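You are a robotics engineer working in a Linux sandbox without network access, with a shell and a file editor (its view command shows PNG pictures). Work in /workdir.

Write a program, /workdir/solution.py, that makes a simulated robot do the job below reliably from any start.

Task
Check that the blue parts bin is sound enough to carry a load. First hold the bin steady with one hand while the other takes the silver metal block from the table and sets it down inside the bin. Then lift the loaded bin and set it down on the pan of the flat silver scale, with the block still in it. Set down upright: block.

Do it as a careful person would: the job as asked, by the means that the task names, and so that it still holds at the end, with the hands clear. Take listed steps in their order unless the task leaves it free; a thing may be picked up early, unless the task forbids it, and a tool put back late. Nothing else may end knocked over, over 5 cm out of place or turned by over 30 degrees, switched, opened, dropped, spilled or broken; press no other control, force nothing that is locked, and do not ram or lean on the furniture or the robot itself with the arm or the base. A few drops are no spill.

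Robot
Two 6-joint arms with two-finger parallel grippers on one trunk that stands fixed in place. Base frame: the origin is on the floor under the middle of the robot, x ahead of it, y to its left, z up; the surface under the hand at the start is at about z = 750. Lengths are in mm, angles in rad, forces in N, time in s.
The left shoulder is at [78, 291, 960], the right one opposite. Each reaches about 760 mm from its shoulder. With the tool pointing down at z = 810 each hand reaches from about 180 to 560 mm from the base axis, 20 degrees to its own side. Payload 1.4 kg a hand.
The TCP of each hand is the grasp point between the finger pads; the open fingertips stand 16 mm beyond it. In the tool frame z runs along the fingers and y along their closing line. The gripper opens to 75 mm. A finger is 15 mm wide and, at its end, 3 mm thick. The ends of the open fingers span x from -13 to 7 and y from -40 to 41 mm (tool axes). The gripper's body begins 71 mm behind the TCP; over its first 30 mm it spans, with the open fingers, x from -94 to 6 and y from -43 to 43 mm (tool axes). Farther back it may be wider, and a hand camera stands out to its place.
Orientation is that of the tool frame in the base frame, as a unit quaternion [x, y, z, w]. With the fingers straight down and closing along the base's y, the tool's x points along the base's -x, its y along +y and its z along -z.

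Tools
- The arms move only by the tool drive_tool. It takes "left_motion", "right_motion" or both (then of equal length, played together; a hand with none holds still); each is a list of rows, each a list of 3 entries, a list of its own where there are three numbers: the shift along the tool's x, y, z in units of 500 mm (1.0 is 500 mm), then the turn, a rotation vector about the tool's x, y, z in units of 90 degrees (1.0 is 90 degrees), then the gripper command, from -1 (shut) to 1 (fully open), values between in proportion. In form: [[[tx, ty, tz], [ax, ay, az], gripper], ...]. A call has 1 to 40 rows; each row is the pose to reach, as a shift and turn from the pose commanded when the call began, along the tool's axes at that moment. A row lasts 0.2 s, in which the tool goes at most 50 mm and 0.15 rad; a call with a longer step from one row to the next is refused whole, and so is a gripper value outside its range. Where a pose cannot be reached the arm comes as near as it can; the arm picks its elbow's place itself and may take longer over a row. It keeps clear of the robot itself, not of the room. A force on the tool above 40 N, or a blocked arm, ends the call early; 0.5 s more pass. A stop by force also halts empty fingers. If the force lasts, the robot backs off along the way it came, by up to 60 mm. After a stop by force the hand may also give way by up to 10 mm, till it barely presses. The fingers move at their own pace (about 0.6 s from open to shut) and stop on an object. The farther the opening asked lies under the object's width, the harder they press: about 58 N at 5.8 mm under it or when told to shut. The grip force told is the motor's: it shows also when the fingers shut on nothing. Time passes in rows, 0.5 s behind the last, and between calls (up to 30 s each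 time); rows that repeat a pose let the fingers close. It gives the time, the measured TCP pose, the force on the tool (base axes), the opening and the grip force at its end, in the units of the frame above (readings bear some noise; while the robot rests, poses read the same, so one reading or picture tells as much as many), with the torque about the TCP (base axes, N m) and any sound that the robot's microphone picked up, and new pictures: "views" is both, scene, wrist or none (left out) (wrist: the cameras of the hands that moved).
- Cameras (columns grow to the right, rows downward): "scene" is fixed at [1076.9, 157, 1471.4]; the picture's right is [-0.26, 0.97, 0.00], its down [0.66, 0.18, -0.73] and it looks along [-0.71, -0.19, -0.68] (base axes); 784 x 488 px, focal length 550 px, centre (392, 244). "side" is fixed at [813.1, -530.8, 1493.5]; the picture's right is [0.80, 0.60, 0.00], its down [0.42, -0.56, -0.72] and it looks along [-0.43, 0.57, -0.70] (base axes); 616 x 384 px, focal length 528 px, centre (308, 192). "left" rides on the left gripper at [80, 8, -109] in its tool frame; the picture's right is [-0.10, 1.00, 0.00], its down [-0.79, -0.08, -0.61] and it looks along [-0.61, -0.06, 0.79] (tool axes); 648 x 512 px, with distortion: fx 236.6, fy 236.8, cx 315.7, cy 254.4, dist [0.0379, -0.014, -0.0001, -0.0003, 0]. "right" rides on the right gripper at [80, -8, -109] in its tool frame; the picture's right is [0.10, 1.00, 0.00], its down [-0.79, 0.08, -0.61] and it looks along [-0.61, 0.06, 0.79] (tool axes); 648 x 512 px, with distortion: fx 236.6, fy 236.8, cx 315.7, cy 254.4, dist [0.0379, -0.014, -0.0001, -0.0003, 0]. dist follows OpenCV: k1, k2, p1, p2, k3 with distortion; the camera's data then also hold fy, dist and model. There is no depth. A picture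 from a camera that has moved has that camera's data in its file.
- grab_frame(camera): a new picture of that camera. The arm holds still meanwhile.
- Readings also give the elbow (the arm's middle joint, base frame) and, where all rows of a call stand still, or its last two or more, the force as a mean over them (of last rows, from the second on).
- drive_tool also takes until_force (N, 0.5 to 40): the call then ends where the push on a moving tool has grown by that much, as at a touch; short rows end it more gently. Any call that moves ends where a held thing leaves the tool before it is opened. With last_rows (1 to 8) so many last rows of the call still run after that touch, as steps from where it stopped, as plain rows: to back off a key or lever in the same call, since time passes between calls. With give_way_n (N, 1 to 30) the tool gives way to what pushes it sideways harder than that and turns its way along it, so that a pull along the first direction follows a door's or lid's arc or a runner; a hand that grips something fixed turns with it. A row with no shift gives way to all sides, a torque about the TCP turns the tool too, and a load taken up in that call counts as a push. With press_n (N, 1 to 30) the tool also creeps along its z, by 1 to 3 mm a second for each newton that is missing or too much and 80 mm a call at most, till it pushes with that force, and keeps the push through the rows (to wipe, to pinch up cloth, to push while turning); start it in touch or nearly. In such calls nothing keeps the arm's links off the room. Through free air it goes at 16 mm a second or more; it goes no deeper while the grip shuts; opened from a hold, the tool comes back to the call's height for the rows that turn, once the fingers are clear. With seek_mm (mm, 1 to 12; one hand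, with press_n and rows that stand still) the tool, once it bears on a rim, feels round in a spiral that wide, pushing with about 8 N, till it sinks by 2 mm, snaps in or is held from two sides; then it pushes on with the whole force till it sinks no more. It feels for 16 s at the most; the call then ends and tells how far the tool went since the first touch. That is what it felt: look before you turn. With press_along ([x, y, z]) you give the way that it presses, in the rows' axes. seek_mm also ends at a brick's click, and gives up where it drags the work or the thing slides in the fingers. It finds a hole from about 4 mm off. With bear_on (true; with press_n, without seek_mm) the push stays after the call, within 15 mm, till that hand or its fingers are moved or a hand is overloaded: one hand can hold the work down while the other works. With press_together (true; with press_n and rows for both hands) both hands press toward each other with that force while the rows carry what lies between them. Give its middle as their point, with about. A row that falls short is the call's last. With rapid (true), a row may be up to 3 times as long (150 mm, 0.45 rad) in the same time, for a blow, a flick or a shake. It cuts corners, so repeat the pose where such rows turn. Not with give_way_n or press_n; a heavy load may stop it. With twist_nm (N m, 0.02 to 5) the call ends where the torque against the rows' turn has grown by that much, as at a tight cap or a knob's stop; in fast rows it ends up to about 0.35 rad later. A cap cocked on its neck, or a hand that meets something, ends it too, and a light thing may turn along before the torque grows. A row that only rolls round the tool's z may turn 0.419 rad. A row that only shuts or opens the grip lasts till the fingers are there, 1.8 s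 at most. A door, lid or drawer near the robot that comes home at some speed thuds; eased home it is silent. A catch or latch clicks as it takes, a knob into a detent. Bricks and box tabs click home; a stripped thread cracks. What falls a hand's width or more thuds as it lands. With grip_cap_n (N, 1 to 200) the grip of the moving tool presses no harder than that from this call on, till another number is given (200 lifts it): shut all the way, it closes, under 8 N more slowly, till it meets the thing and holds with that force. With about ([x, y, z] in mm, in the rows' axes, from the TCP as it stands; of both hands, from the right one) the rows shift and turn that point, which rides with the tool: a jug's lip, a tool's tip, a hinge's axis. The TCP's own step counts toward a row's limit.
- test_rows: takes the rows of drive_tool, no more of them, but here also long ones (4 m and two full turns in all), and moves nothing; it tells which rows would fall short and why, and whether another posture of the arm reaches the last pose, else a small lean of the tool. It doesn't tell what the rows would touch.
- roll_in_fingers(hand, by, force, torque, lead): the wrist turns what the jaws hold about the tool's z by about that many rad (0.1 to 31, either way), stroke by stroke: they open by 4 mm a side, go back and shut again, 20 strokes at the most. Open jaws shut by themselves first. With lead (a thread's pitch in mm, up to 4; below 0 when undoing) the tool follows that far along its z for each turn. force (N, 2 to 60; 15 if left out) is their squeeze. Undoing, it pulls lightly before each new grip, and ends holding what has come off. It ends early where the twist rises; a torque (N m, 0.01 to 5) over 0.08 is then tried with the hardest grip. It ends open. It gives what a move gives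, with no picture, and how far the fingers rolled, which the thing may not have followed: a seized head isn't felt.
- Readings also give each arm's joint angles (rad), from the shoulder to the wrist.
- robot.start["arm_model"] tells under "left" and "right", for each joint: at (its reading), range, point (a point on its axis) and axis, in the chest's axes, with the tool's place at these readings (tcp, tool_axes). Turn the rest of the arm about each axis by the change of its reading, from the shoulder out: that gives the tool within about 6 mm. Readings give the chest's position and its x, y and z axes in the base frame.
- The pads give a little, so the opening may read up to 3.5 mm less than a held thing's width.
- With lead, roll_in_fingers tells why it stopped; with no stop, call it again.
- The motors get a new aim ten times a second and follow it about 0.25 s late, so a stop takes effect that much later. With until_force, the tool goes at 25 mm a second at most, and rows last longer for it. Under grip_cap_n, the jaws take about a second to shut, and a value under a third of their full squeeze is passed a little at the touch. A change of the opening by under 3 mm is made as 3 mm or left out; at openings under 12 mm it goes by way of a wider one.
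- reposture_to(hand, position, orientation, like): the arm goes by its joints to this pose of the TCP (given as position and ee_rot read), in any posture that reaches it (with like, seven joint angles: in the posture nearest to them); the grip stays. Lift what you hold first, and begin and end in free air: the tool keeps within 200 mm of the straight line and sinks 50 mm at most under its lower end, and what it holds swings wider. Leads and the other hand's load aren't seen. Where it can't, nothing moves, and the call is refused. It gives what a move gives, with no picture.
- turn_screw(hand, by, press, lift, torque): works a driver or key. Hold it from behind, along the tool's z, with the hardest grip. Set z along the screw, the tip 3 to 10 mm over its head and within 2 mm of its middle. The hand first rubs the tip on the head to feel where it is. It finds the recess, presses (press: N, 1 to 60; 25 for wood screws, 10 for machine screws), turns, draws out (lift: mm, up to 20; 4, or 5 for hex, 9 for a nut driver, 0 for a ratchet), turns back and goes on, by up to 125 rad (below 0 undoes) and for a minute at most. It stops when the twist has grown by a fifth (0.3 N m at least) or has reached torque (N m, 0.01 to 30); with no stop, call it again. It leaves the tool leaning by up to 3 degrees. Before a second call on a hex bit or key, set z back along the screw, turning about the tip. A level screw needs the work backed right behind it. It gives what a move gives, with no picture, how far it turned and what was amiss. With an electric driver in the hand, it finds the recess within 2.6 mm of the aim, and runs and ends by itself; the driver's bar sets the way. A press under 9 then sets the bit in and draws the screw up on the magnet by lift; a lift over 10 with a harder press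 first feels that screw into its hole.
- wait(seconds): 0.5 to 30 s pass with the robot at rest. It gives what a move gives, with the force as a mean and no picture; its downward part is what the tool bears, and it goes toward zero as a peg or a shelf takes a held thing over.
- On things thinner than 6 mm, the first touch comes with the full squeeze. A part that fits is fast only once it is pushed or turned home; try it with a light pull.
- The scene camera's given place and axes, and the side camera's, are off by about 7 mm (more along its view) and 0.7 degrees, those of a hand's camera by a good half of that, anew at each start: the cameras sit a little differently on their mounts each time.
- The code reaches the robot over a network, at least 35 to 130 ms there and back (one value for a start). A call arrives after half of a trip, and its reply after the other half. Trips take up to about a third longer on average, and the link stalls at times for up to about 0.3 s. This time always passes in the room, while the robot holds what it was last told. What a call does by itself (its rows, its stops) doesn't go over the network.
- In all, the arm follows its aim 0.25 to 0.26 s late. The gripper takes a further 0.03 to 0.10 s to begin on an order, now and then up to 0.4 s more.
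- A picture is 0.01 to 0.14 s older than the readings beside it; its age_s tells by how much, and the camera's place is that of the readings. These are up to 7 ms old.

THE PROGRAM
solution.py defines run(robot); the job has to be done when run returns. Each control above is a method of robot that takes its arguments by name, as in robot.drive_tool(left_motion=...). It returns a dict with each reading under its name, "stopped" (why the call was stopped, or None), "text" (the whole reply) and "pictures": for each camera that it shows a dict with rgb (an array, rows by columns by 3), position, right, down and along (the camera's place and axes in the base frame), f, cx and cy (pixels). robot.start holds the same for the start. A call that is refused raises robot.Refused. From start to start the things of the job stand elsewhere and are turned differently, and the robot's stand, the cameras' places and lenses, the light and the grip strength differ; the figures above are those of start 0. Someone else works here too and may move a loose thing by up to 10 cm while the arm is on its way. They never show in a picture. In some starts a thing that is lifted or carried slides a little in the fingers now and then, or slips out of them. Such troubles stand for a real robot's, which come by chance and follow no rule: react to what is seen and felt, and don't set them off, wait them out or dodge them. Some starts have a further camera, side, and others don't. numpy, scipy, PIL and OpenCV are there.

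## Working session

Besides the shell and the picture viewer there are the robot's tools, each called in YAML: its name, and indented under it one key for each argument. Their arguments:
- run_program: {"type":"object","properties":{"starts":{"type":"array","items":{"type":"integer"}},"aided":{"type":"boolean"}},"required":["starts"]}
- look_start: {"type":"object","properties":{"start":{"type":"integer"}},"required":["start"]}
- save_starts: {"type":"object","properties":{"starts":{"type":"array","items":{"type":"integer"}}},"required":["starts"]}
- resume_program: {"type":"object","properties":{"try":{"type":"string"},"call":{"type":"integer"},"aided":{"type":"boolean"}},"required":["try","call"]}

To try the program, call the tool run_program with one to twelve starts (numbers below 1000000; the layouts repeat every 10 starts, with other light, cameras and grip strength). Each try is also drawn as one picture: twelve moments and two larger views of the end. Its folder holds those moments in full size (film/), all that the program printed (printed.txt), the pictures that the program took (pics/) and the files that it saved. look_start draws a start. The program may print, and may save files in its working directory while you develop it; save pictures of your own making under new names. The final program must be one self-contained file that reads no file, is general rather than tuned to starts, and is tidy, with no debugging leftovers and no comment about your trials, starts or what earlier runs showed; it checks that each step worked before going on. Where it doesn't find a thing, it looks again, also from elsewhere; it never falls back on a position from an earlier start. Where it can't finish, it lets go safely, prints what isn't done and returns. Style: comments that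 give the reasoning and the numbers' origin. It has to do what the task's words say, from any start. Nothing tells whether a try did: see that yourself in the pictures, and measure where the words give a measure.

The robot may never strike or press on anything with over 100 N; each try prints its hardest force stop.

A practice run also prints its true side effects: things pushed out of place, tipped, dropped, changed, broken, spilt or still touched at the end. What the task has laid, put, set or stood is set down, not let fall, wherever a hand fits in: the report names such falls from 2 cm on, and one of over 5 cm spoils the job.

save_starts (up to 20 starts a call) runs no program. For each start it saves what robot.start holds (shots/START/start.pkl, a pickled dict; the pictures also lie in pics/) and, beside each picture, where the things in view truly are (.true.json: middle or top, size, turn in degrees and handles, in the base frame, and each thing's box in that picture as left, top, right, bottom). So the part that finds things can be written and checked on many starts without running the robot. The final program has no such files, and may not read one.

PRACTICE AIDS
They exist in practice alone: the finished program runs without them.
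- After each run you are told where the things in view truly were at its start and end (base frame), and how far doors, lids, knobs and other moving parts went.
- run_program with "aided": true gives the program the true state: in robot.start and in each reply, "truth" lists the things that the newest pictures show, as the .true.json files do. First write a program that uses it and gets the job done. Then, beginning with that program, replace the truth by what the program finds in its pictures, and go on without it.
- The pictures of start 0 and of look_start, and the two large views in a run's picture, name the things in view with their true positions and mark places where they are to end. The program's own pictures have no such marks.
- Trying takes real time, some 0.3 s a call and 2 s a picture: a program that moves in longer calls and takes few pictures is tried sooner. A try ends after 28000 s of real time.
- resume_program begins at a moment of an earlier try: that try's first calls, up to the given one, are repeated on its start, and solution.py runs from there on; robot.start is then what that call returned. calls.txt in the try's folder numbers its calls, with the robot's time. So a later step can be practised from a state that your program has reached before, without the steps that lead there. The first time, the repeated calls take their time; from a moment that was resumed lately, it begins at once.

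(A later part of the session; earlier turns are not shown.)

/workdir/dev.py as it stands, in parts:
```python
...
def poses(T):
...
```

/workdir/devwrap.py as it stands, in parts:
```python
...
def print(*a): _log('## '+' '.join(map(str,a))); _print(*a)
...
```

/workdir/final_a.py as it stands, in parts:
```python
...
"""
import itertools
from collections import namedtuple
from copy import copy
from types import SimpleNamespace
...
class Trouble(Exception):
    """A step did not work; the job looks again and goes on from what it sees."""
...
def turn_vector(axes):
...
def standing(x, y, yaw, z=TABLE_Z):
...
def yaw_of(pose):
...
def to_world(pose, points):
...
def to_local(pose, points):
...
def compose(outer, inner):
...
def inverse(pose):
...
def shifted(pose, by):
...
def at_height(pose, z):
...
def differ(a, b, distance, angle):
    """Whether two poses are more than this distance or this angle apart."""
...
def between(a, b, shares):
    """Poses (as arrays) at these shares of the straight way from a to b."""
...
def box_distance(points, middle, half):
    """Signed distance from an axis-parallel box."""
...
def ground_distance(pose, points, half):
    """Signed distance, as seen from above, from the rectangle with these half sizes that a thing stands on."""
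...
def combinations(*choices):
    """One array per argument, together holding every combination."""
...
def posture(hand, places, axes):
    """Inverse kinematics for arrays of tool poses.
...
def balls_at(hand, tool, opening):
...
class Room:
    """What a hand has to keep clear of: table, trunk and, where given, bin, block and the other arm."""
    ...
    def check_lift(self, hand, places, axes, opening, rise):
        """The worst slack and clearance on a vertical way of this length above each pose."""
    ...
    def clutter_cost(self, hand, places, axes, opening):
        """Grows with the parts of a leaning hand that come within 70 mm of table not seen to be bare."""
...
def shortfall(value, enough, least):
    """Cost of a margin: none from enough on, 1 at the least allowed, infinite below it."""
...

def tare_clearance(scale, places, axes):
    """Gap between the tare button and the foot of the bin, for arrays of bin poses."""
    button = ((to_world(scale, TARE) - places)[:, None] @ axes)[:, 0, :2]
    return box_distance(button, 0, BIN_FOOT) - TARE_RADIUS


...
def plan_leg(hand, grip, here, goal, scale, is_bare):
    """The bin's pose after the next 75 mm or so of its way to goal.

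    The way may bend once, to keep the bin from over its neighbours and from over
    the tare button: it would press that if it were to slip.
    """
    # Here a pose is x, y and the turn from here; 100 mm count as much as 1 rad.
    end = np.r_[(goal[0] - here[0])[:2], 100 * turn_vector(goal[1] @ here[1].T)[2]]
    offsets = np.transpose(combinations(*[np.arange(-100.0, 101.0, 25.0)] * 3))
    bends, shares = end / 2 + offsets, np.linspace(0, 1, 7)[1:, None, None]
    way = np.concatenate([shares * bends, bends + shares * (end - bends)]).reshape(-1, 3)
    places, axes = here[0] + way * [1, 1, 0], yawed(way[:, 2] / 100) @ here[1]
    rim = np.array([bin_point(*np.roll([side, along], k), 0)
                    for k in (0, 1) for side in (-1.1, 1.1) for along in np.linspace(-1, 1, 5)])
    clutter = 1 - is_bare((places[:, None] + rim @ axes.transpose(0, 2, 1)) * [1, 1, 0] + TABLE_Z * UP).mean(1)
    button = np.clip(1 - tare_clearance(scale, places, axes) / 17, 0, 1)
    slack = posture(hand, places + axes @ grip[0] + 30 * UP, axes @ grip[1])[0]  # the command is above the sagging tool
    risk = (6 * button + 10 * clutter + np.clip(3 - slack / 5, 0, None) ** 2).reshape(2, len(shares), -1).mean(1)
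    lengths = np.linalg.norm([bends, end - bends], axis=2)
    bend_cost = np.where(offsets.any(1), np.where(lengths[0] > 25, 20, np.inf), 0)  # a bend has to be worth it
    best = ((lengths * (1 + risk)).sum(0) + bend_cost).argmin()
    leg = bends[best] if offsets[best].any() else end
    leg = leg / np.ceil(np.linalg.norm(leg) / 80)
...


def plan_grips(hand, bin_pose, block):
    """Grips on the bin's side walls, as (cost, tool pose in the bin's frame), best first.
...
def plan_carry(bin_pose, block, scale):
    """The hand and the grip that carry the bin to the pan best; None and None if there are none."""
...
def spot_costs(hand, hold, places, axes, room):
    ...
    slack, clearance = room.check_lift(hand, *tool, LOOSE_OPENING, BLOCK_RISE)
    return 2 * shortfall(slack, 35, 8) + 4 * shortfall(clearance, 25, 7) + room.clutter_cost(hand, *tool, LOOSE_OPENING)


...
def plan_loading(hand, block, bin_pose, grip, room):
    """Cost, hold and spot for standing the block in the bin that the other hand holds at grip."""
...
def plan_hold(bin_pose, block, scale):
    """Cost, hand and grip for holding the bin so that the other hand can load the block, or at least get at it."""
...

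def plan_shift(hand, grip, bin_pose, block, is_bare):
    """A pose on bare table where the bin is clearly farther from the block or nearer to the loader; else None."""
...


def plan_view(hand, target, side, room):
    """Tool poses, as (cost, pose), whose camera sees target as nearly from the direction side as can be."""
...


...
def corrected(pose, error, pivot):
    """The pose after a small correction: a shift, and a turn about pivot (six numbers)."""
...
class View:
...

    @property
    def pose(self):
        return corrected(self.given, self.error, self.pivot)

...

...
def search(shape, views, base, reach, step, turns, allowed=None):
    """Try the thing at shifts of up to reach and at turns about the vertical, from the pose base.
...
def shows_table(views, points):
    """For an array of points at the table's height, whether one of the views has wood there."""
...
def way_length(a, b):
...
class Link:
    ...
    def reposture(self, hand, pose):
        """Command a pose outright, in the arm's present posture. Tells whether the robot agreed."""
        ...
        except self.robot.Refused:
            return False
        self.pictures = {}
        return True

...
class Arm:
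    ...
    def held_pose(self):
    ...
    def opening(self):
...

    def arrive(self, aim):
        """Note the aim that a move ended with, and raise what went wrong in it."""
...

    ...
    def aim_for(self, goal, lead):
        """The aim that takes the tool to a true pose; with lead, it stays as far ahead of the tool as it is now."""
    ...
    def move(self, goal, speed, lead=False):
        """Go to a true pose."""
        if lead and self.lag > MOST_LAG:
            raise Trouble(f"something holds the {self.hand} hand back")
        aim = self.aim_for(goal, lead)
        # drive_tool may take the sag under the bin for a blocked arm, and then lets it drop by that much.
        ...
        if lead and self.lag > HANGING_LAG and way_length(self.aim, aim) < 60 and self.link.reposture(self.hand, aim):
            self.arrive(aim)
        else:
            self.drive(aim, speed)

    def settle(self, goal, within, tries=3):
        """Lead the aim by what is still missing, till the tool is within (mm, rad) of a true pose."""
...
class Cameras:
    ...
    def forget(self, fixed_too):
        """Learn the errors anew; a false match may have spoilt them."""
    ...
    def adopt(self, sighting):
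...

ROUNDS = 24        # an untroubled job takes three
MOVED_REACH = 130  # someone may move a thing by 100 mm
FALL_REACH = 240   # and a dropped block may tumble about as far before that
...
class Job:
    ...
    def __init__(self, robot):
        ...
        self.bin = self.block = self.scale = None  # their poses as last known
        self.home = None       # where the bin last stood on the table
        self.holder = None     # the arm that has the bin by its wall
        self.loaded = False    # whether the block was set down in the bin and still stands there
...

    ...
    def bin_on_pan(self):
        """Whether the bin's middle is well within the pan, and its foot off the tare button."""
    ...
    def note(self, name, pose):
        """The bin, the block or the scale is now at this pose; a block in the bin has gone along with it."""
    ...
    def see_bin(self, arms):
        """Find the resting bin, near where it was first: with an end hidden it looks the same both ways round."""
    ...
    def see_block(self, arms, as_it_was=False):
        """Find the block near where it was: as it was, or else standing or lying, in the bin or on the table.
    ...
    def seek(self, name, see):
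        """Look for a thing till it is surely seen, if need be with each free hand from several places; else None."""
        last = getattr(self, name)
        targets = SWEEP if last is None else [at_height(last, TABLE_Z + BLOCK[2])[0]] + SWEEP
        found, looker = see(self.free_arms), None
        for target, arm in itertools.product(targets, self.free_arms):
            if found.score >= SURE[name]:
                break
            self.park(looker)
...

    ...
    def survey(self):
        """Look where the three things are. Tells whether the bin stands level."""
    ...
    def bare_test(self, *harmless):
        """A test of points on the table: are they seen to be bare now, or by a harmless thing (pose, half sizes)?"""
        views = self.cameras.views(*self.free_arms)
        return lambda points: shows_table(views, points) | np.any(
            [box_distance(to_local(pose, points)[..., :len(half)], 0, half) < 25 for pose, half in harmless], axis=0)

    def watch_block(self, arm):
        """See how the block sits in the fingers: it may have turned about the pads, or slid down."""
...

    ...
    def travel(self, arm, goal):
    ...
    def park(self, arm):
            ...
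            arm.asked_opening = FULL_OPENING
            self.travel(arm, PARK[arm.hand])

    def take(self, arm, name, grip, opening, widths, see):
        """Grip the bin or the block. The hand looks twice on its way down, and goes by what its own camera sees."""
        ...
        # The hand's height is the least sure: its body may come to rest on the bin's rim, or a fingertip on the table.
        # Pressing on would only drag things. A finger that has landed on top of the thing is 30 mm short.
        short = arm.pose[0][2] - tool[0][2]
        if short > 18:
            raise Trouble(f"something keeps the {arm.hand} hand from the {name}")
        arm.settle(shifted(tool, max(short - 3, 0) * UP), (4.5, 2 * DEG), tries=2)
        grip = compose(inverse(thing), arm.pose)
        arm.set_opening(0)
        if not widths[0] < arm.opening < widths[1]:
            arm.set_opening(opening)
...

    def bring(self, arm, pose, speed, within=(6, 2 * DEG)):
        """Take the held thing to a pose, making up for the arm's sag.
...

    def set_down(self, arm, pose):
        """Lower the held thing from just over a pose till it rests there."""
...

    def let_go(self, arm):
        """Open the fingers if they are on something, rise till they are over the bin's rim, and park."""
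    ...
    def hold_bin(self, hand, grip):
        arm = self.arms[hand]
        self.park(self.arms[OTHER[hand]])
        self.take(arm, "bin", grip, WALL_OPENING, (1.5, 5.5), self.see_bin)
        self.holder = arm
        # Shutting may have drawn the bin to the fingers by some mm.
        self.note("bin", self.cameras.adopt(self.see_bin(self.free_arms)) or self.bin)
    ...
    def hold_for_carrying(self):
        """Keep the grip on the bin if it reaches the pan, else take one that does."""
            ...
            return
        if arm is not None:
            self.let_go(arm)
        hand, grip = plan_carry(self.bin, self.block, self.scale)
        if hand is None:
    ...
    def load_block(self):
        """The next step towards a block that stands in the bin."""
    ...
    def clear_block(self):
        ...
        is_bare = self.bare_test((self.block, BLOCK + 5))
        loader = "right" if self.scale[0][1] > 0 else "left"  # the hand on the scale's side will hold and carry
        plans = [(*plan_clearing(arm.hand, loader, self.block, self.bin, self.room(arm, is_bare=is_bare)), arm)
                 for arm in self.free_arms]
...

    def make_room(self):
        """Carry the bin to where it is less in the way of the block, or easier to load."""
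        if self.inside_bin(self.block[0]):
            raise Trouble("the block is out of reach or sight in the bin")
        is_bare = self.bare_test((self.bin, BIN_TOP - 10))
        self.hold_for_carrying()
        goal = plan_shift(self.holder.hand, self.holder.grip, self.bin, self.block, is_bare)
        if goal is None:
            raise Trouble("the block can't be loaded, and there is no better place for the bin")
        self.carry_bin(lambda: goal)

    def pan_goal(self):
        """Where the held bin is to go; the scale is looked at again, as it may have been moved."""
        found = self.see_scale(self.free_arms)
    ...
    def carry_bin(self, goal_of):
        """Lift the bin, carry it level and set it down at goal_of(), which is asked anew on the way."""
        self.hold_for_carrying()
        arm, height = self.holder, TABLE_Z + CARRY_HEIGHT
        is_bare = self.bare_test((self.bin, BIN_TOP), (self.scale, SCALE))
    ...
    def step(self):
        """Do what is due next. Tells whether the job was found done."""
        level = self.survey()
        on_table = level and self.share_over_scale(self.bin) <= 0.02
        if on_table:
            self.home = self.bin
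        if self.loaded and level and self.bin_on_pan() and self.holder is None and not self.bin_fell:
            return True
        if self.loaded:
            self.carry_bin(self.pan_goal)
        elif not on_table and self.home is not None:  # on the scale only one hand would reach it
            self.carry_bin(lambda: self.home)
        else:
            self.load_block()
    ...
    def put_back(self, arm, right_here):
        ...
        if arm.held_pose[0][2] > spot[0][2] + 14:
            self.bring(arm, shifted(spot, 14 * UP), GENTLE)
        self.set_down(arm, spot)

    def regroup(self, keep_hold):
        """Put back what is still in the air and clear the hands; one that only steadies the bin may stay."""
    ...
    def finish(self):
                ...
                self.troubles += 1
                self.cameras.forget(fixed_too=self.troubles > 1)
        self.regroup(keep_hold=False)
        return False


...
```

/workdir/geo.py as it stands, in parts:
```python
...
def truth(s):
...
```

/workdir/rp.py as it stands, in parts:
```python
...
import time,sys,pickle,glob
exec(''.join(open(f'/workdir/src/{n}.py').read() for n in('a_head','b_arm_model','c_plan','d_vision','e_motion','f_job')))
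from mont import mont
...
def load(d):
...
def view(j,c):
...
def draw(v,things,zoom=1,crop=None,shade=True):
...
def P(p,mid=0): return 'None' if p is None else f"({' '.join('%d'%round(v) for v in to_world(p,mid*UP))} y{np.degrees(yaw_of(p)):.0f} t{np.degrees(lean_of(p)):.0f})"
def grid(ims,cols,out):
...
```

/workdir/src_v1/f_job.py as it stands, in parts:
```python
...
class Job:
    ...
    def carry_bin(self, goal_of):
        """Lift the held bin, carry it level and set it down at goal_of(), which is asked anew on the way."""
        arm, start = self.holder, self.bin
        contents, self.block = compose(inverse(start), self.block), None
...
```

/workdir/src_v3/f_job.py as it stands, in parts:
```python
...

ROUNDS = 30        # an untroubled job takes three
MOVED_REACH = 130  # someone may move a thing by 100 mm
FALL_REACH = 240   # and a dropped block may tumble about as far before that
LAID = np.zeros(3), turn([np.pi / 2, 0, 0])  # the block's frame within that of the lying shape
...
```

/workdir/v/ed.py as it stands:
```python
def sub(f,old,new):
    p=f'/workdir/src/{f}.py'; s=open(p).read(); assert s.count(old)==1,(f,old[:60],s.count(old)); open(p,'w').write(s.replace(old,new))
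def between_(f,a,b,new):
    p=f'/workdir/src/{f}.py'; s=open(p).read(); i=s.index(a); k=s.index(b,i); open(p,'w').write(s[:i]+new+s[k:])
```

View /workdir/v/film.png

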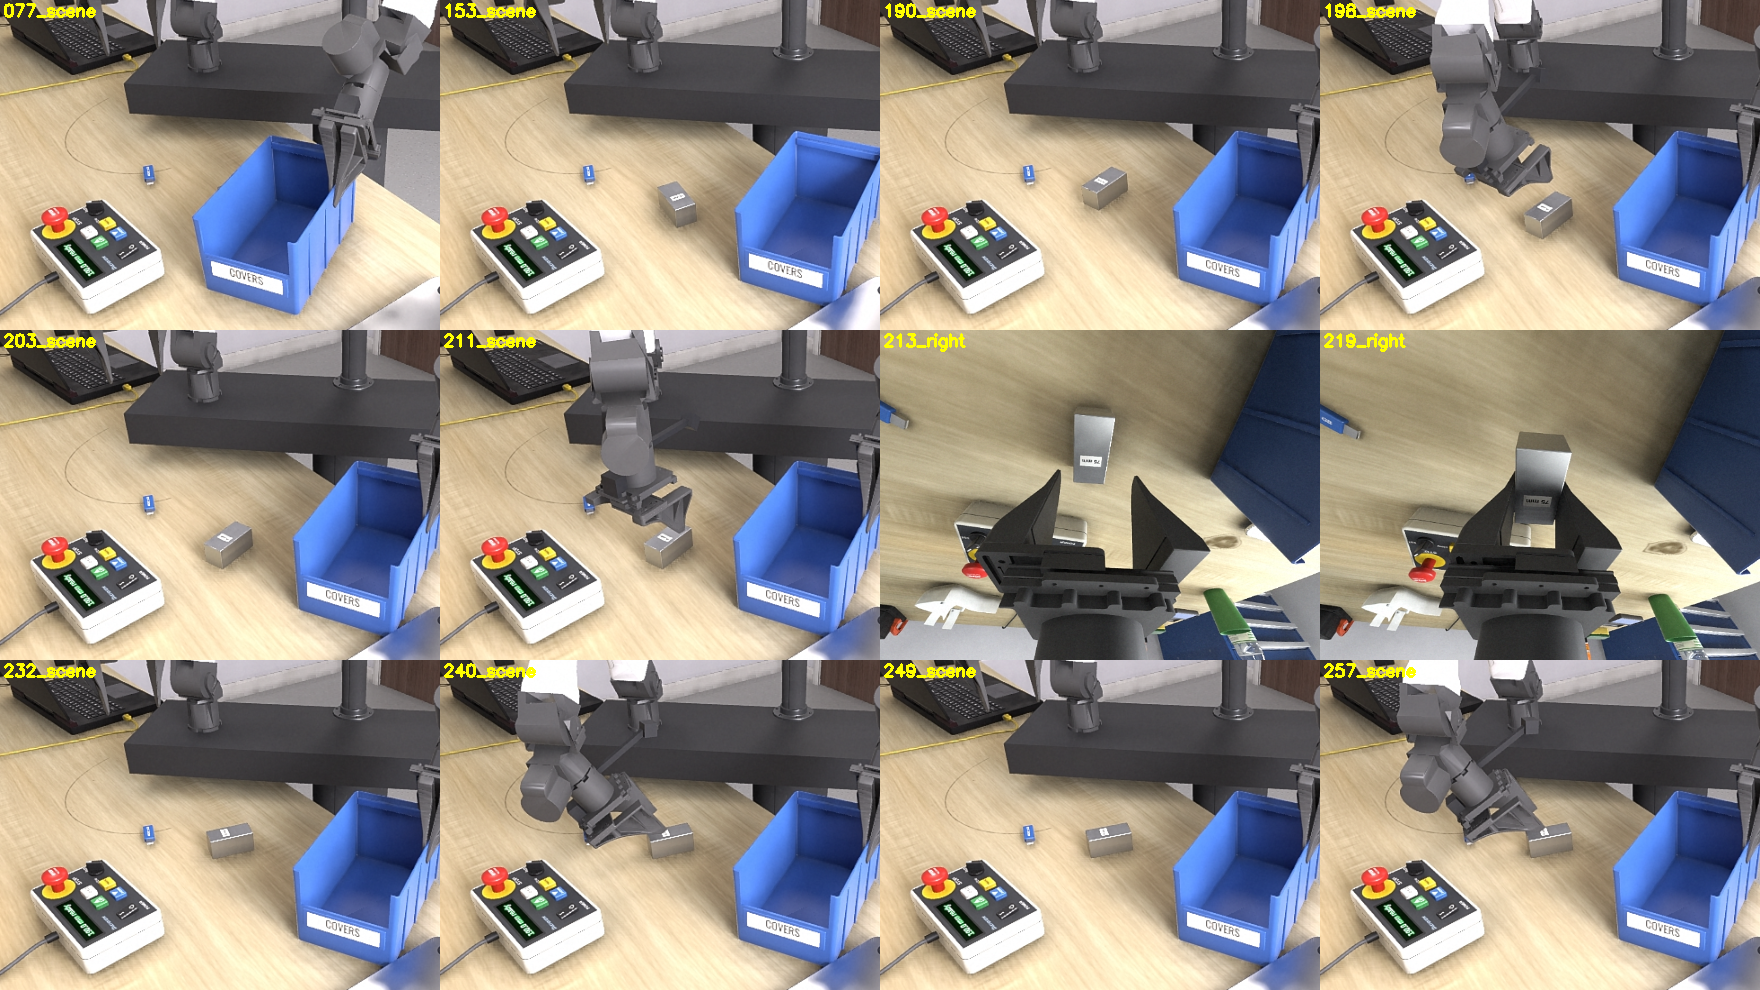

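```bash
cd /workdir && export OMP_NUM_THREADS=1 OPENBLAS_NUM_THREADS=1 && cat > t45.py <<'EOF'
# slack of aim against slack of the true pose, with the block in hand
from rp import *
def parts(hand,p):
    places,axes=p[0][None],p[1][None]
    import rp
    s=posture(hand,places,axes)[0][0]
    keep=rp.UPPER_ARM,rp.FOREARM
    crossing=places+axes@YAW_POINT; out=(crossing-SWIVEL[hand])*[1,1,0]; out/=np.linalg.norm(out,axis=1,keepdims=True)
    al=axes[:,:,2]; pitch=np.arctan2((al*out).sum(1),al[:,2])%(2*np.pi); w=crossing-WRIST_LINK*(np.sin(pitch)[:,None]*out+np.cos(pitch)[:,None]*UP)
    return round(s),round(UPPER_ARM+FOREARM-np.linalg.norm(w-SWIVEL[hand]-SHOULDER_OUT*out))
for d in sorted(sum([glob.glob(a) for a in sys.argv[1:]],[])):
    TR,AIM=pickle.load(open(d+'/trace.pkl','rb')); best=None
    for n,h,rows,r,e in TR:
        if n in AIM and 32<r[h+'_opening']<40:
            read=np.array(r[h+'_position']),Rotation.from_quat(r[h+'_ee_rot']).as_matrix(); true=corrected(read,e,read[0])
            x=(parts(h,AIM[n]),parts(h,read),parts(h,true),n,(AIM[n][0]-read[0]).round(),true[0].round())
            if best is None or x[0][0]<best[0][0]: best=x
    if best and best[0][0]<30: print(d[5:],'aim/read/true (slack,ext)',*best)
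EOF
python3 t45.py 'runs/018_*' 'runs/02[013]_*'
```

```text
018_start17 aim/read/true (slack,ext) (25, 189) (25, 192) (26, 177) 88 [ 7. -1.  9.] [ 382. -362.  818.]
018_start22 aim/read/true (slack,ext) (15, 15) (18, 18) (20, 20) 163 [5. 3. 7.] [523. -71. 966.]
018_start32 aim/read/true (slack,ext) (2, 2) (4, 4) (2, 2) 29 [ 5.  5. 11.] [582. -58. 967.]
020_start40 aim/read/true (slack,ext) (18, 18) (19, 19) (20, 20) 32 [ 5.  4. 11.] [546. -51. 961.]
020_start41 aim/read/true (slack,ext) (8, 8) (9, 9) (22, 22) 157 [8. 3. 8.] [550. -29. 967.]
020_start42 aim/read/true (slack,ext) (15, 15) (15, 15) (22, 22) 188 [4. 2. 6.] [517. -77. 969.]
020_start44 aim/read/true (slack,ext) (-6, -6) (0, 0) (27, 27) 39 [ 3.  1. 21.] [513. -80. 985.]
020_start45 aim/read/true (slack,ext) (18, 18) (20, 20) (35, 35) 29 [6. 2. 6.] [470. -32. 966.]
020_start46 aim/read/true (slack,ext) (11, 11) (12, 12) (23, 23) 31 [5. 0. 7.] [491. -26. 962.]
020_start48 aim/read/true (slack,ext) (-30, -30) (1, 1) (13, 13) 34 [ -9. -13.  18.] [473. -39. 975.]
021_start50 aim/read/true (slack,ext) (12, 12) (14, 14) (27, 27) 29 [4. 2. 7.] [507. -52. 966.]
021_start51 aim/read/true (slack,ext) (6, 6) (7, 7) (18, 18) 28 [9. 2. 9.] [549. -19. 967.]
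021_start52 aim/read/true (slack,ext) (9, 9) (10, 10) (15, 15) 30 [ 6.  5. 10.] [577. -63. 964.]
021_start54 aim/read/true (slack,ext) (8, 8) (10, 10) (29, 29) 32 [ 9.  6. 10.] [531. -64. 961.]
021_start56 aim/read/true (slack,ext) (25, 25) (28, 28) (33, 33) 31 [6. 1. 8.] [482. -34. 962.]
023_start104 aim/read/true (slack,ext) (-35, -35) (0, 0) (10, 10) 36 [13.  8. 25.] [528. -69. 968.]
023_start107 aim/read/true (slack,ext) (23, 23) (26, 26) (26, 26) 73 [2. 3. 5.] [461. -76. 973.]
```

```bash
cd /workdir && export OMP_NUM_THREADS=1 OPENBLAS_NUM_THREADS=1 && cat > rp2.py <<'EOF'
# replay from a try's own pictures
from rp import *
import rp,json,os
_R=load('/workdir/runs/021_start50')[0]
def _cam(p): return np.array(p['position']),np.array([p[k] for k in('right','down','along')]).T
MOUNT={h:compose(inverse((np.array(_R['reply'][h+'_position']),Rotation.from_quat(_R['reply'][h+'_ee_rot']).as_matrix())),_cam(_R['pics'][h])) for h in OTHER}
def groups(d):
    F=sorted((int(os.path.basename(f).split('_')[0]),f) for f in glob.glob(f'{d}/pics/*.json')); G=[]; last=-9
    for n,f in F:
        c=f.split('_')[-1][:-5]
        if n>last+1 or c in G[-1][1]: G.append((n,{}))
        G[-1][1][c]=f; last=n
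    return G
def job_at(g,opening={}):
    pics={c:{**json.load(open(f)),'rgb':cv2.imread(f[:-4]+'png')[...,::-1]} for c,f in g.items()}; reply={}
    for h in OTHER:
        t=compose(_cam(pics[h]),inverse(MOUNT[h])) if h in pics else PARK[h]
        reply|={h+'_position':t[0],h+'_ee_rot':Rotation.from_matrix(t[1]).as_quat(),h+'_opening':opening.get(h,75)}
    j=Job(SimpleNamespace(start={**reply,'pictures':pics})); j.there=[j.arms[h] for h in OTHER if h in pics]; return j
EOF
cat > t46.py <<'EOF'
from rp2 import *
G=[g for g in groups('runs/022_start107') if 170<=g[0]<=240]; ims=[]
L=[]; _loc=rp.locate
def loc(*a):
    r=_loc(*a); L.append(r); return r
rp.locate=loc
for n,g in G:
    j=job_at(g); j.scale=standing(560,180,-np.pi/2); j.bin=standing(587,-214,np.radians(-89)); j.block=standing(570,-250,0,791); j.top_known=False
    f=j.see_bin(j.there); j.bin=j.cameras.adopt(f); L.clear()
    k=j.see_block(j.there); print(n,list(g),P(j.bin),'|',' '.join(f'{x.score:.2f}' for x in L),k.score and P(k.pose),[v.camera for v in k.views])
    if len(ims)<12: ims.append(draw(view(j,'right'),[(BLOCK_SHAPE,standing(489,-309,np.radians(91),787.5))],1.5,(np.array([489,-309,787.]),90)))
for c in('scene','side'): ims.append(draw(view(j,c),[(BLOCK_SHAPE,standing(489,-309,np.radians(91),787.5))],3,(np.array([489,-309,787.]),45)))
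grid(ims,5,'v/f107.png')
EOF
python3 t46.py
```

```text
174 ['scene', 'side', 'left', 'right'] (578 -219 750 y-89 t0) | 0.54 0.00 0.00 0.00 0.52 (514 -301 788 y4 t0) ['right']
180 ['scene', 'side', 'left', 'right'] (581 -215 750 y-89 t0) | 0.59 0.00 0.00 0.00 0.71 (514 -300 788 y4 t0) ['right']
187 ['scene', 'side', 'left', 'right'] (577 -219 750 y-89 t0) | 0.00 0.00 0.00 0.00 0.00 0.0 []
194 ['scene', 'side', 'left', 'right'] (577 -217 750 y-89 t0) | 0.60 0.00 0.00 0.00 (523 -299 788 y8 t0) ['right']
201 ['scene', 'side', 'left', 'right'] (578 -220 750 y-89 t0) | 0.00 0.00 0.43 0.00 0.00 (364 -219 768 y1 t90) ['scene']
208 ['scene', 'side', 'left', 'right'] (575 -217 750 y-89 t0) | 0.61 0.00 0.00 0.00 (522 -299 788 y9 t0) ['right']
215 ['scene', 'side', 'left', 'right'] (574 -214 750 y-89 t0) | 0.00 0.00 0.00 0.00 0.00 0.0 []
221 ['scene', 'side', 'left', 'right'] (577 -213 750 y-89 t0) | 0.58 0.00 0.00 0.00 0.58 (521 -299 788 y8 t0) ['right']
227 ['scene', 'side', 'left', 'right'] (577 -219 750 y-89 t0) | 0.00 0.00 0.00 0.00 0.00 0.0 []
233 ['scene', 'side', 'left', 'right'] (575 -217 750 y-89 t0) | 0.55 0.00 0.00 0.00 0.54 (517 -300 788 y4 t0) ['right']
239 ['scene', 'side', 'left', 'right'] (576 -220 750 y-89 t0) | 0.00 0.00 0.00 0.00 0.00 0.0 []
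```

View /workdir/v/f107.png

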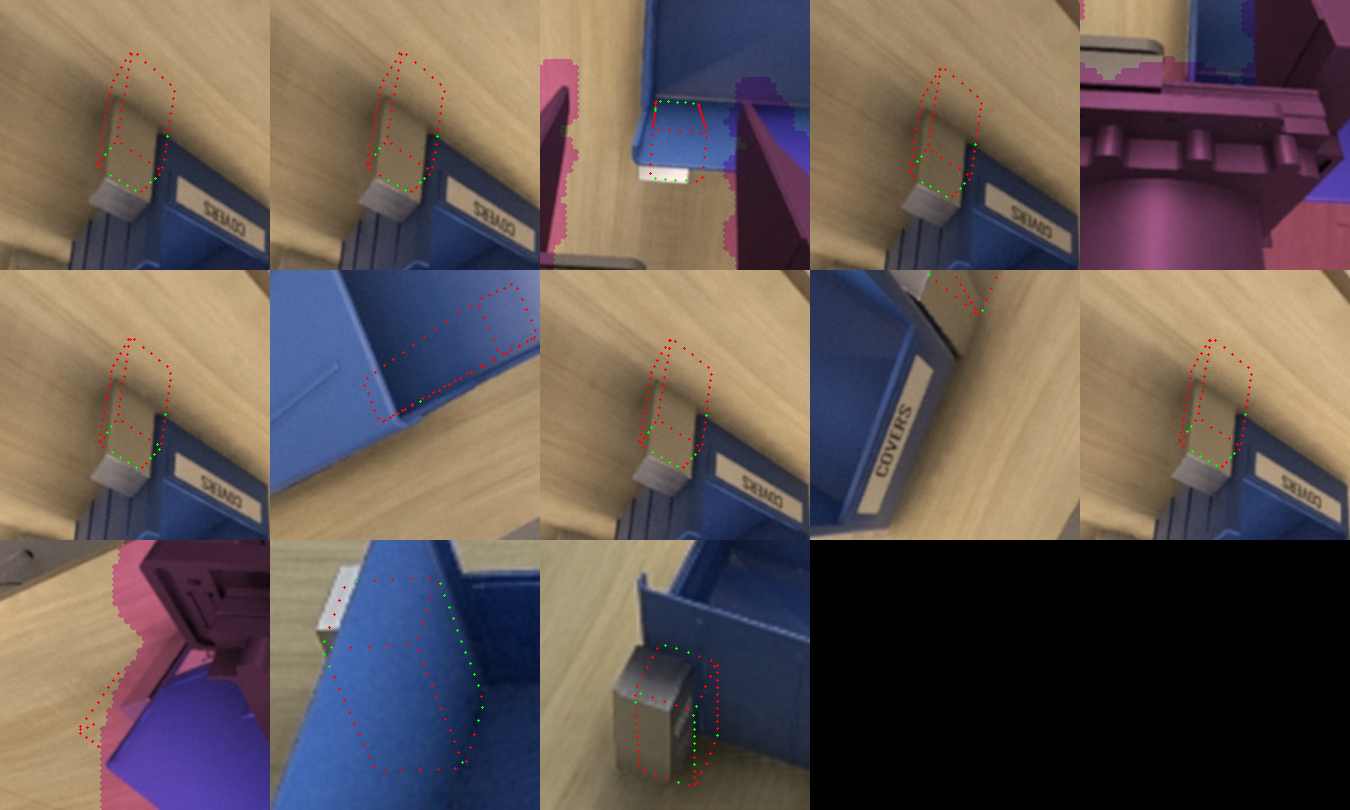

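```bash
cd /workdir && cp -r src src_v6 && cat > v/e12.py <<'EOF'
from ed import *
sub('a_head','import itertools\n','import itertools\nimport re\n')
between_('e_motion','    def arrive(self, aim):','    @property\n    def lag','''    def set_aim(self, aim):
        """Command this aim outright. Rows count from the robot's own aim, which is not told and may have gone astray."""
        self.aim = aim
        self.link.reposture(self.hand, aim)

    def arrive(self, way):
        """Note where a move of the aim through these poses ended, and raise what went wrong. Tells if it was whole."""
        stopped = self.link.reply["stopped"]
        short = re.search(r"out of reach.*?row (\\d+)", self.link.reply["text"])  # this ends a call as well
        if stopped:
            self.set_aim(self.read)
        elif short:  # the row before that one could be reached, and bears the load
            self.set_aim([self.aim, *way][int(short[1]) - 1])
        else:
            self.aim = way[-1]
        if self.has_lost_it:
            raise Trouble(f"it slipped out of the {self.hand} hand")
        if stopped:
            raise Trouble(f"the {self.hand} arm stopped: {stopped}")
        return not short

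    def drive(self, aim, speed, rest=1):
        """Take the aim along a straight line, easing in and out, and rest there for some rows."""
        length = way_length(self.aim, aim)
        # The hand's error changes with posture: after 400 mm it is as good as unknown.
        self.leeway = np.minimum(self.leeway + HAND_LEEWAY * length / 400, HAND_LEEWAY)
        count = int(np.pi / 2 * length / (speed * ROW_TIME)) + 1
        shares = np.r_[(1 - np.cos(np.pi * np.arange(1, count + 1) / count)) / 2, np.ones(rest)]
        way, fingers = list(zip(*between(self.aim, aim, shares))), 2 * self.asked_opening / FULL_OPENING - 1
        for first in range(0, len(way), MAX_ROWS):
            part = way[first:first + MAX_ROWS]
            steps = [compose(inverse(self.aim), pose) for pose in part]
            rows = [[(shift / SHIFT_UNIT).tolist(), (turn_vector(axes) / TURN_UNIT).tolist(), fingers]
                    for shift, axes in steps]
            self.link.drive(self.hand, rows)
            if not self.arrive(part):
                break
        if way_length(self.aim, aim) > 45:  # a smaller miss is left to the checks of the step in hand
            raise Trouble(f"the {self.hand} hand can't reach so far")

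''')
sub('e_motion','''        if lead and self.lag > MOST_LAG:
            raise''','''        if lead and self.lag > MOST_LAG:
            self.set_aim(self.read)
            raise''')
sub('e_motion','            self.arrive(aim)\n','            self.arrive([aim])\n')
sub('c_plan','''    return 2 * shortfall(slack, 35, 8) + 4 * shortfall(clearance, 25, 7) + room.clutter_cost(hand, *tool, LOOSE_OPENING)
''','''    # Stretched out with the block, the arm's command lies up to 25 mm farther out than the tool.
    return 4 * shortfall(slack, 50, 8) + 4 * shortfall(clearance, 25, 7) + room.clutter_cost(hand, *tool, LOOSE_OPENING)
''')
sub('c_plan','''    risk = (6 * button + 10 * clutter + np.clip(3 - slack / 5, 0, None) ** 2).reshape(2, len(shares), -1).mean(1)
''','''    risk = (6 * button + 10 * clutter + np.clip(5 - slack / 4, 0, None) ** 2).reshape(2, len(shares), -1).mean(1)
''')
between_('c_plan','def plan_shift(','def plan_view(','''def plan_shift(grips, bin_pose, block, scale, is_bare):
    """A hand and grip out of grips (cost, hand, grip), and the pose on bare table that it is to carry the bin to.

    That is clearly farther from the block or nearer to the loader, unless the bin has to come off the scale.
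    All three are None if there is no such place.
    """
    level = standing(*bin_pose[0][:2], yaw_of(bin_pose))
    shifts = np.transpose(combinations(*[np.arange(-255.0, 256.0, 15.0)] * 2, [0]))
    foot = np.transpose(combinations(*(np.linspace(-half, half, 15) for half in BIN_FOOT + 15), [0]))
    foot = to_world(level, foot) + shifts[:, None]
    free = (is_bare(foot).mean(1) > 0.97) & (ground_distance(scale, foot, SCALE).min(1) > 10)
    roomy = [ground_distance(level, block[0] - share * shifts, BIN_TOP) for share in np.linspace(0, 1, 9)]
    if roomy[0][0] < -BLOCK[0] / 2:  # the block rides along
        roomy = np.full_like(roomy, np.inf)
    free &= np.min(roomy, axis=0) >= np.minimum(roomy[0], 70)  # the bin must not pass over it
    # Beyond these distances from their shoulders the hands get in each other's way. Room round the block goes first.
    loader = loader_for(scale)
    far = sum(np.maximum(np.linalg.norm((level[0] + shifts - SWIVEL[hand])[:, :2], axis=1) - limit, 0) ** 2
              for hand, limit in ((OTHER[loader], 550), (loader, 490))) / np.where(roomy[0] < 80, 100, 50) ** 2
    cost = np.linalg.norm(shifts, axis=1) / 150 - np.minimum(roomy[-1], 180) / 40 + far
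    free &= differ(bin_pose, level, 1, DEG) | (cost < cost[len(cost) // 2] - 0.3)
    best = np.inf, None, None, None
    for grip_cost, hand, grip in grips:
        place, axes = compose(level, grip)
        slack = [posture(hand, place + shifts + rise * UP, np.tile(axes, (len(shifts), 1, 1)))[0]
                 for rise in (0, CARRY_HEIGHT + 45)]
        total = np.where(free, grip_cost + cost + shortfall(np.min(slack, axis=0), 35, 8), np.inf)
        if total.min() < best[0]:
            best = total.min(), hand, grip, shifted(level, shifts[total.argmin()])
    return best[1:]


''')
sub('c_plan','''def tare_clearance(''','''def loader_for(scale):
    """The hand that is meant to load the block: the one on the scale's side will hold and carry."""
    return "right" if scale[0][1] > 0 else "left"


def tare_clearance(''')
sub('f_job','''        loader = "right" if self.scale[0][1] > 0 else "left"  # the hand on the scale's side will hold and carry
''','''        loader = loader_for(self.scale)
''')
sub('f_job','''ROUNDS = 24        # an untroubled job takes three
''','''ROUNDS = 30        # an untroubled job takes three
MOST_TROUBLES = 6  # in a row, with no hand getting hold of anything
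''')
sub('f_job','''        self.home = None       # where the bin last stood on the table
''','')
sub('f_job','''        last = getattr(self, name)
        targets = SWEEP if last is None else [at_height(last, TABLE_Z + BLOCK[2])[0]] + SWEEP
        found, looker = see(self.free_arms), None
        for target, arm in itertools.product(targets, self.free_arms):
''','''        found, looker = see(self.free_arms), None
        hints = [at_height(pose, TABLE_Z + BLOCK[2])[0] for pose in (getattr(self, name), found.pose) if pose]
        for target, arm in itertools.product(hints + SWEEP, self.free_arms):
''')
between_('f_job','        return lambda points: shows_table(views, points)','    def watch_block','''
        def is_bare(points):
            bare = shows_table(views, points) & (ground_distance(self.scale, points, SCALE) > 0)  # it may glare like wood
            for pose, half in harmless:
                bare |= box_distance(to_local(pose, points)[..., :len(half)], 0, half) < 25
            return bare

        return is_bare

''')
sub('f_job','''            self.travel(arm, PARK[arm.hand])
''','''            self.travel(arm, PARK[arm.hand])
            arm.set_aim(arm.aim)
''')
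sub('f_job','''        # Pressing on would only drag things. A finger that has landed on top of the thing is 30 mm short.
        short = arm.pose[0][2] - tool[0][2]
        if short > 18:
            raise Trouble(f"something keeps the {arm.hand} hand from the {name}")
        arm.settle(shifted(tool, max(short - 3, 0) * UP), (4.5, 2 * DEG), tries=2)
''','''        # Pressing on would only drag things. A finger that has landed on top of the thing is 30 mm short.
        short = arm.pose[0][2] - tool[0][2]
        tool = shifted(tool, max(short - 3, 0) * UP)
        if short < 18:
            arm.settle(tool, (4.5, 2 * DEG), tries=2)
        if short >= 18 or differ(arm.pose, tool, 15, 8 * DEG):
            raise Trouble(f"something keeps the {arm.hand} hand from the {name}")
''')
between_('f_job','    def set_down(self, arm, pose):','    def let_go','''    def set_down(self, arm, pose, leeway=15):
        """Lower the held thing from just over a pose till it rests there, at most leeway higher."""
        origin, arm.refuge = arm.refuge, pose  # should anything go wrong from here on, this is the nearest place
        arm.drive(arm.aim_for(compose(pose, arm.grip), lead=True), GENTLE / 2)
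        # Now the lead that bore the weight is given up. The aim ends 10 mm too low, more than
        # the height can be wrong by; so soft an arm presses with a few newtons then.
        arm.move(compose(shifted(pose, -10 * UP), arm.grip), GENTLE)
        if arm.held_pose[0][2] > pose[0][2] + leeway:
            arm.refuge = origin
            raise Trouble(f"what the {arm.hand} hand holds does not get down to its place")
        arm.refuge = None
        self.note("bin" if arm is self.holder else "block", pose)

''')
between_('f_job','    def make_room(self):','    def pan_goal','''    def make_room(self):
        """Carry the bin to where it is less in the way of the block, or easier to load."""
        grips = [(cost + 2, hand, grip) for hand in OTHER for cost, grip in plan_grips(hand, self.bin, self.block)]
        if self.holder is not None:
            grips.append((0, self.holder.hand, self.holder.grip))
        hand, grip, goal = plan_shift(grips, self.bin, self.block, self.scale, self.bare_test((self.bin, BIN_TOP - 10)))
        if goal is None:
            raise Trouble("the block is out of reach or sight, and there is no better place for the bin")
        if self.holder is None or grip is not self.holder.grip:
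            self.hold_bin(hand, grip)
        self.carry_bin(lambda: goal)

''')
sub('f_job','''        arm = self.arms[hand]
        self.park(self.arms[OTHER[hand]])
''','''        arm = self.arms[hand]
        if self.holder is not None:
            self.let_go(self.holder)
        self.park(self.arms[OTHER[hand]])
''')
sub('f_job','''        if arm is not None:
            self.let_go(arm)
        hand, grip = plan_carry(''','''        hand, grip = plan_carry(''')
sub('f_job','''        """Lift the bin, carry it level and set it down at goal_of(), which is asked anew on the way."""
        self.hold_for_carrying()
''','''        """Lift the held bin, carry it level and set it down at goal_of(), which is asked anew on the way."""
''')
between_('f_job','        level = self.survey()\n','        return False\n\n    # ---- after','''        level = self.survey()
        if self.loaded and level and self.bin_on_pan() and self.holder is None and not self.bin_fell:
            return True
        if self.loaded:
            self.hold_for_carrying()
            self.carry_bin(self.pan_goal)
        elif level and self.bin[0][2] == TABLE_Z:
            self.load_block()
        else:  # on the scale only one hand would reach it
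            self.make_room()
''')
sub('f_job','''            self.bring(arm, shifted(spot, 14 * UP), GENTLE)
        self.set_down(arm, spot)

    def regroup''','''            self.bring(arm, shifted(spot, 14 * UP), GENTLE)
        self.set_down(arm, spot, leeway=50 if right_here else 15)

    def regroup''')
sub('f_job','''                self.cameras.forget(fixed_too=self.troubles > 1)
''','''                self.cameras.forget(fixed_too=self.troubles > 1)
                if self.troubles >= MOST_TROUBLES or any(arm.refuge for arm in self.arms.values()):
                    break
''')
EOF
cd v && python3 e12.py && cd .. && awk 'length>120{print FILENAME":"FNR": "$0}' src/*.py; grep -n "home" src/*.py; cat > t47.py <<'EOF'
# loading plans of the ten layouts
from rp import *
from dev import poses,truth
from multiprocessing import Pool
def one(s):
    B,K,S=poses(truth(s)); t=time.time(); c,h,g=plan_hold(B,K,S)
    room=Room(B,other_arm=balls_at(h,compose(B,g),BIN_WALL)); o=OTHER[h]
    c2,hold,spot=plan_loading(o,K,B,g,room)
    if hold is None: return f'{s} {c:.1f} detour'
    tool=compose(spot,hold); sl,cl=room.check_lift(o,tool[0][None],tool[1][None],LOOSE_OPENING,BLOCK_RISE)
    tp=compose(K,hold); sl2,cl2=room.check_lift(o,tp[0][None],tp[1][None],BLOCK_OPENING,BLOCK_RISE)
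    return f'{s} {c:.1f} load {c2:.1f} tilt {np.degrees(np.arccos(-hold[1][2,2])):.0f} spot slack {sl[0]:.0f} clear {cl[0]:.0f} pick slack {sl2[0]:.0f} clear {cl2[0]:.0f} at {to_local(B,spot[0])[:2]} grip {g[0]} {time.time()-t:.1f}s'
if __name__=='__main__': print('\n'.join(Pool(2).map(one,range(10))))
EOF
export OMP_NUM_THREADS=1 OPENBLAS_NUM_THREADS=1; python3 t47.py
```

```text
src/e_motion.py:95:         """Command this aim outright. Rows count from the robot's own aim, which is not told and may have gone astray."""
src/f_job.py:214:             bare = shows_table(views, points) & (ground_distance(self.scale, points, SCALE) > 0)  # it may glare like wood
0 6.6 load 5.5 tilt 35 spot slack 27 clear 9 pick slack 44 clear 25 at [-0. 44.] grip [-72.3 -18.  101. ] 2.3s
1 6.8 load 5.5 tilt 35 spot slack 25 clear 12 pick slack 76 clear 25 at [  0. -66.] grip [-72.3  18.  101. ] 1.2s
2 9.7 load 6.3 tilt 35 spot slack 16 clear 13 pick slack 97 clear 17 at [  0. -44.] grip [-72.3  30.  101. ] 1.1s
3 4.9 load 3.7 tilt 15 spot slack 48 clear 11 pick slack 30 clear 17 at [12. 44.] grip [ 72.3 -18.  101. ] 2.0s
4 6.2 load 5.0 tilt 35 spot slack 31 clear 9 pick slack 60 clear 25 at [  0. -44.] grip [ 72.3  18.  101. ] 2.3s
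5 5.1 load 3.6 tilt 35 spot slack 62 clear 11 pick slack 63 clear 25 at [-0. 44.] grip [-72.3 -30.  101. ] 1.4s
6 4.5 load 3.0 tilt 25 spot slack 35 clear 14 pick slack 54 clear 25 at [-12. -44.] grip [ 72.3  18.  101. ] 1.3s
7 32.9 detour
8 5.5 load 2.7 tilt 25 spot slack 51 clear 12 pick slack 71 clear 25 at [-12.  22.] grip [ 72.3 -30.  101. ] 1.4s
9 5.0 load 3.6 tilt 35 spot slack 50 clear 11 pick slack 52 clear 25 at [-0. 44.] grip [ 72.3 -30.  101. ] 2.8s
```

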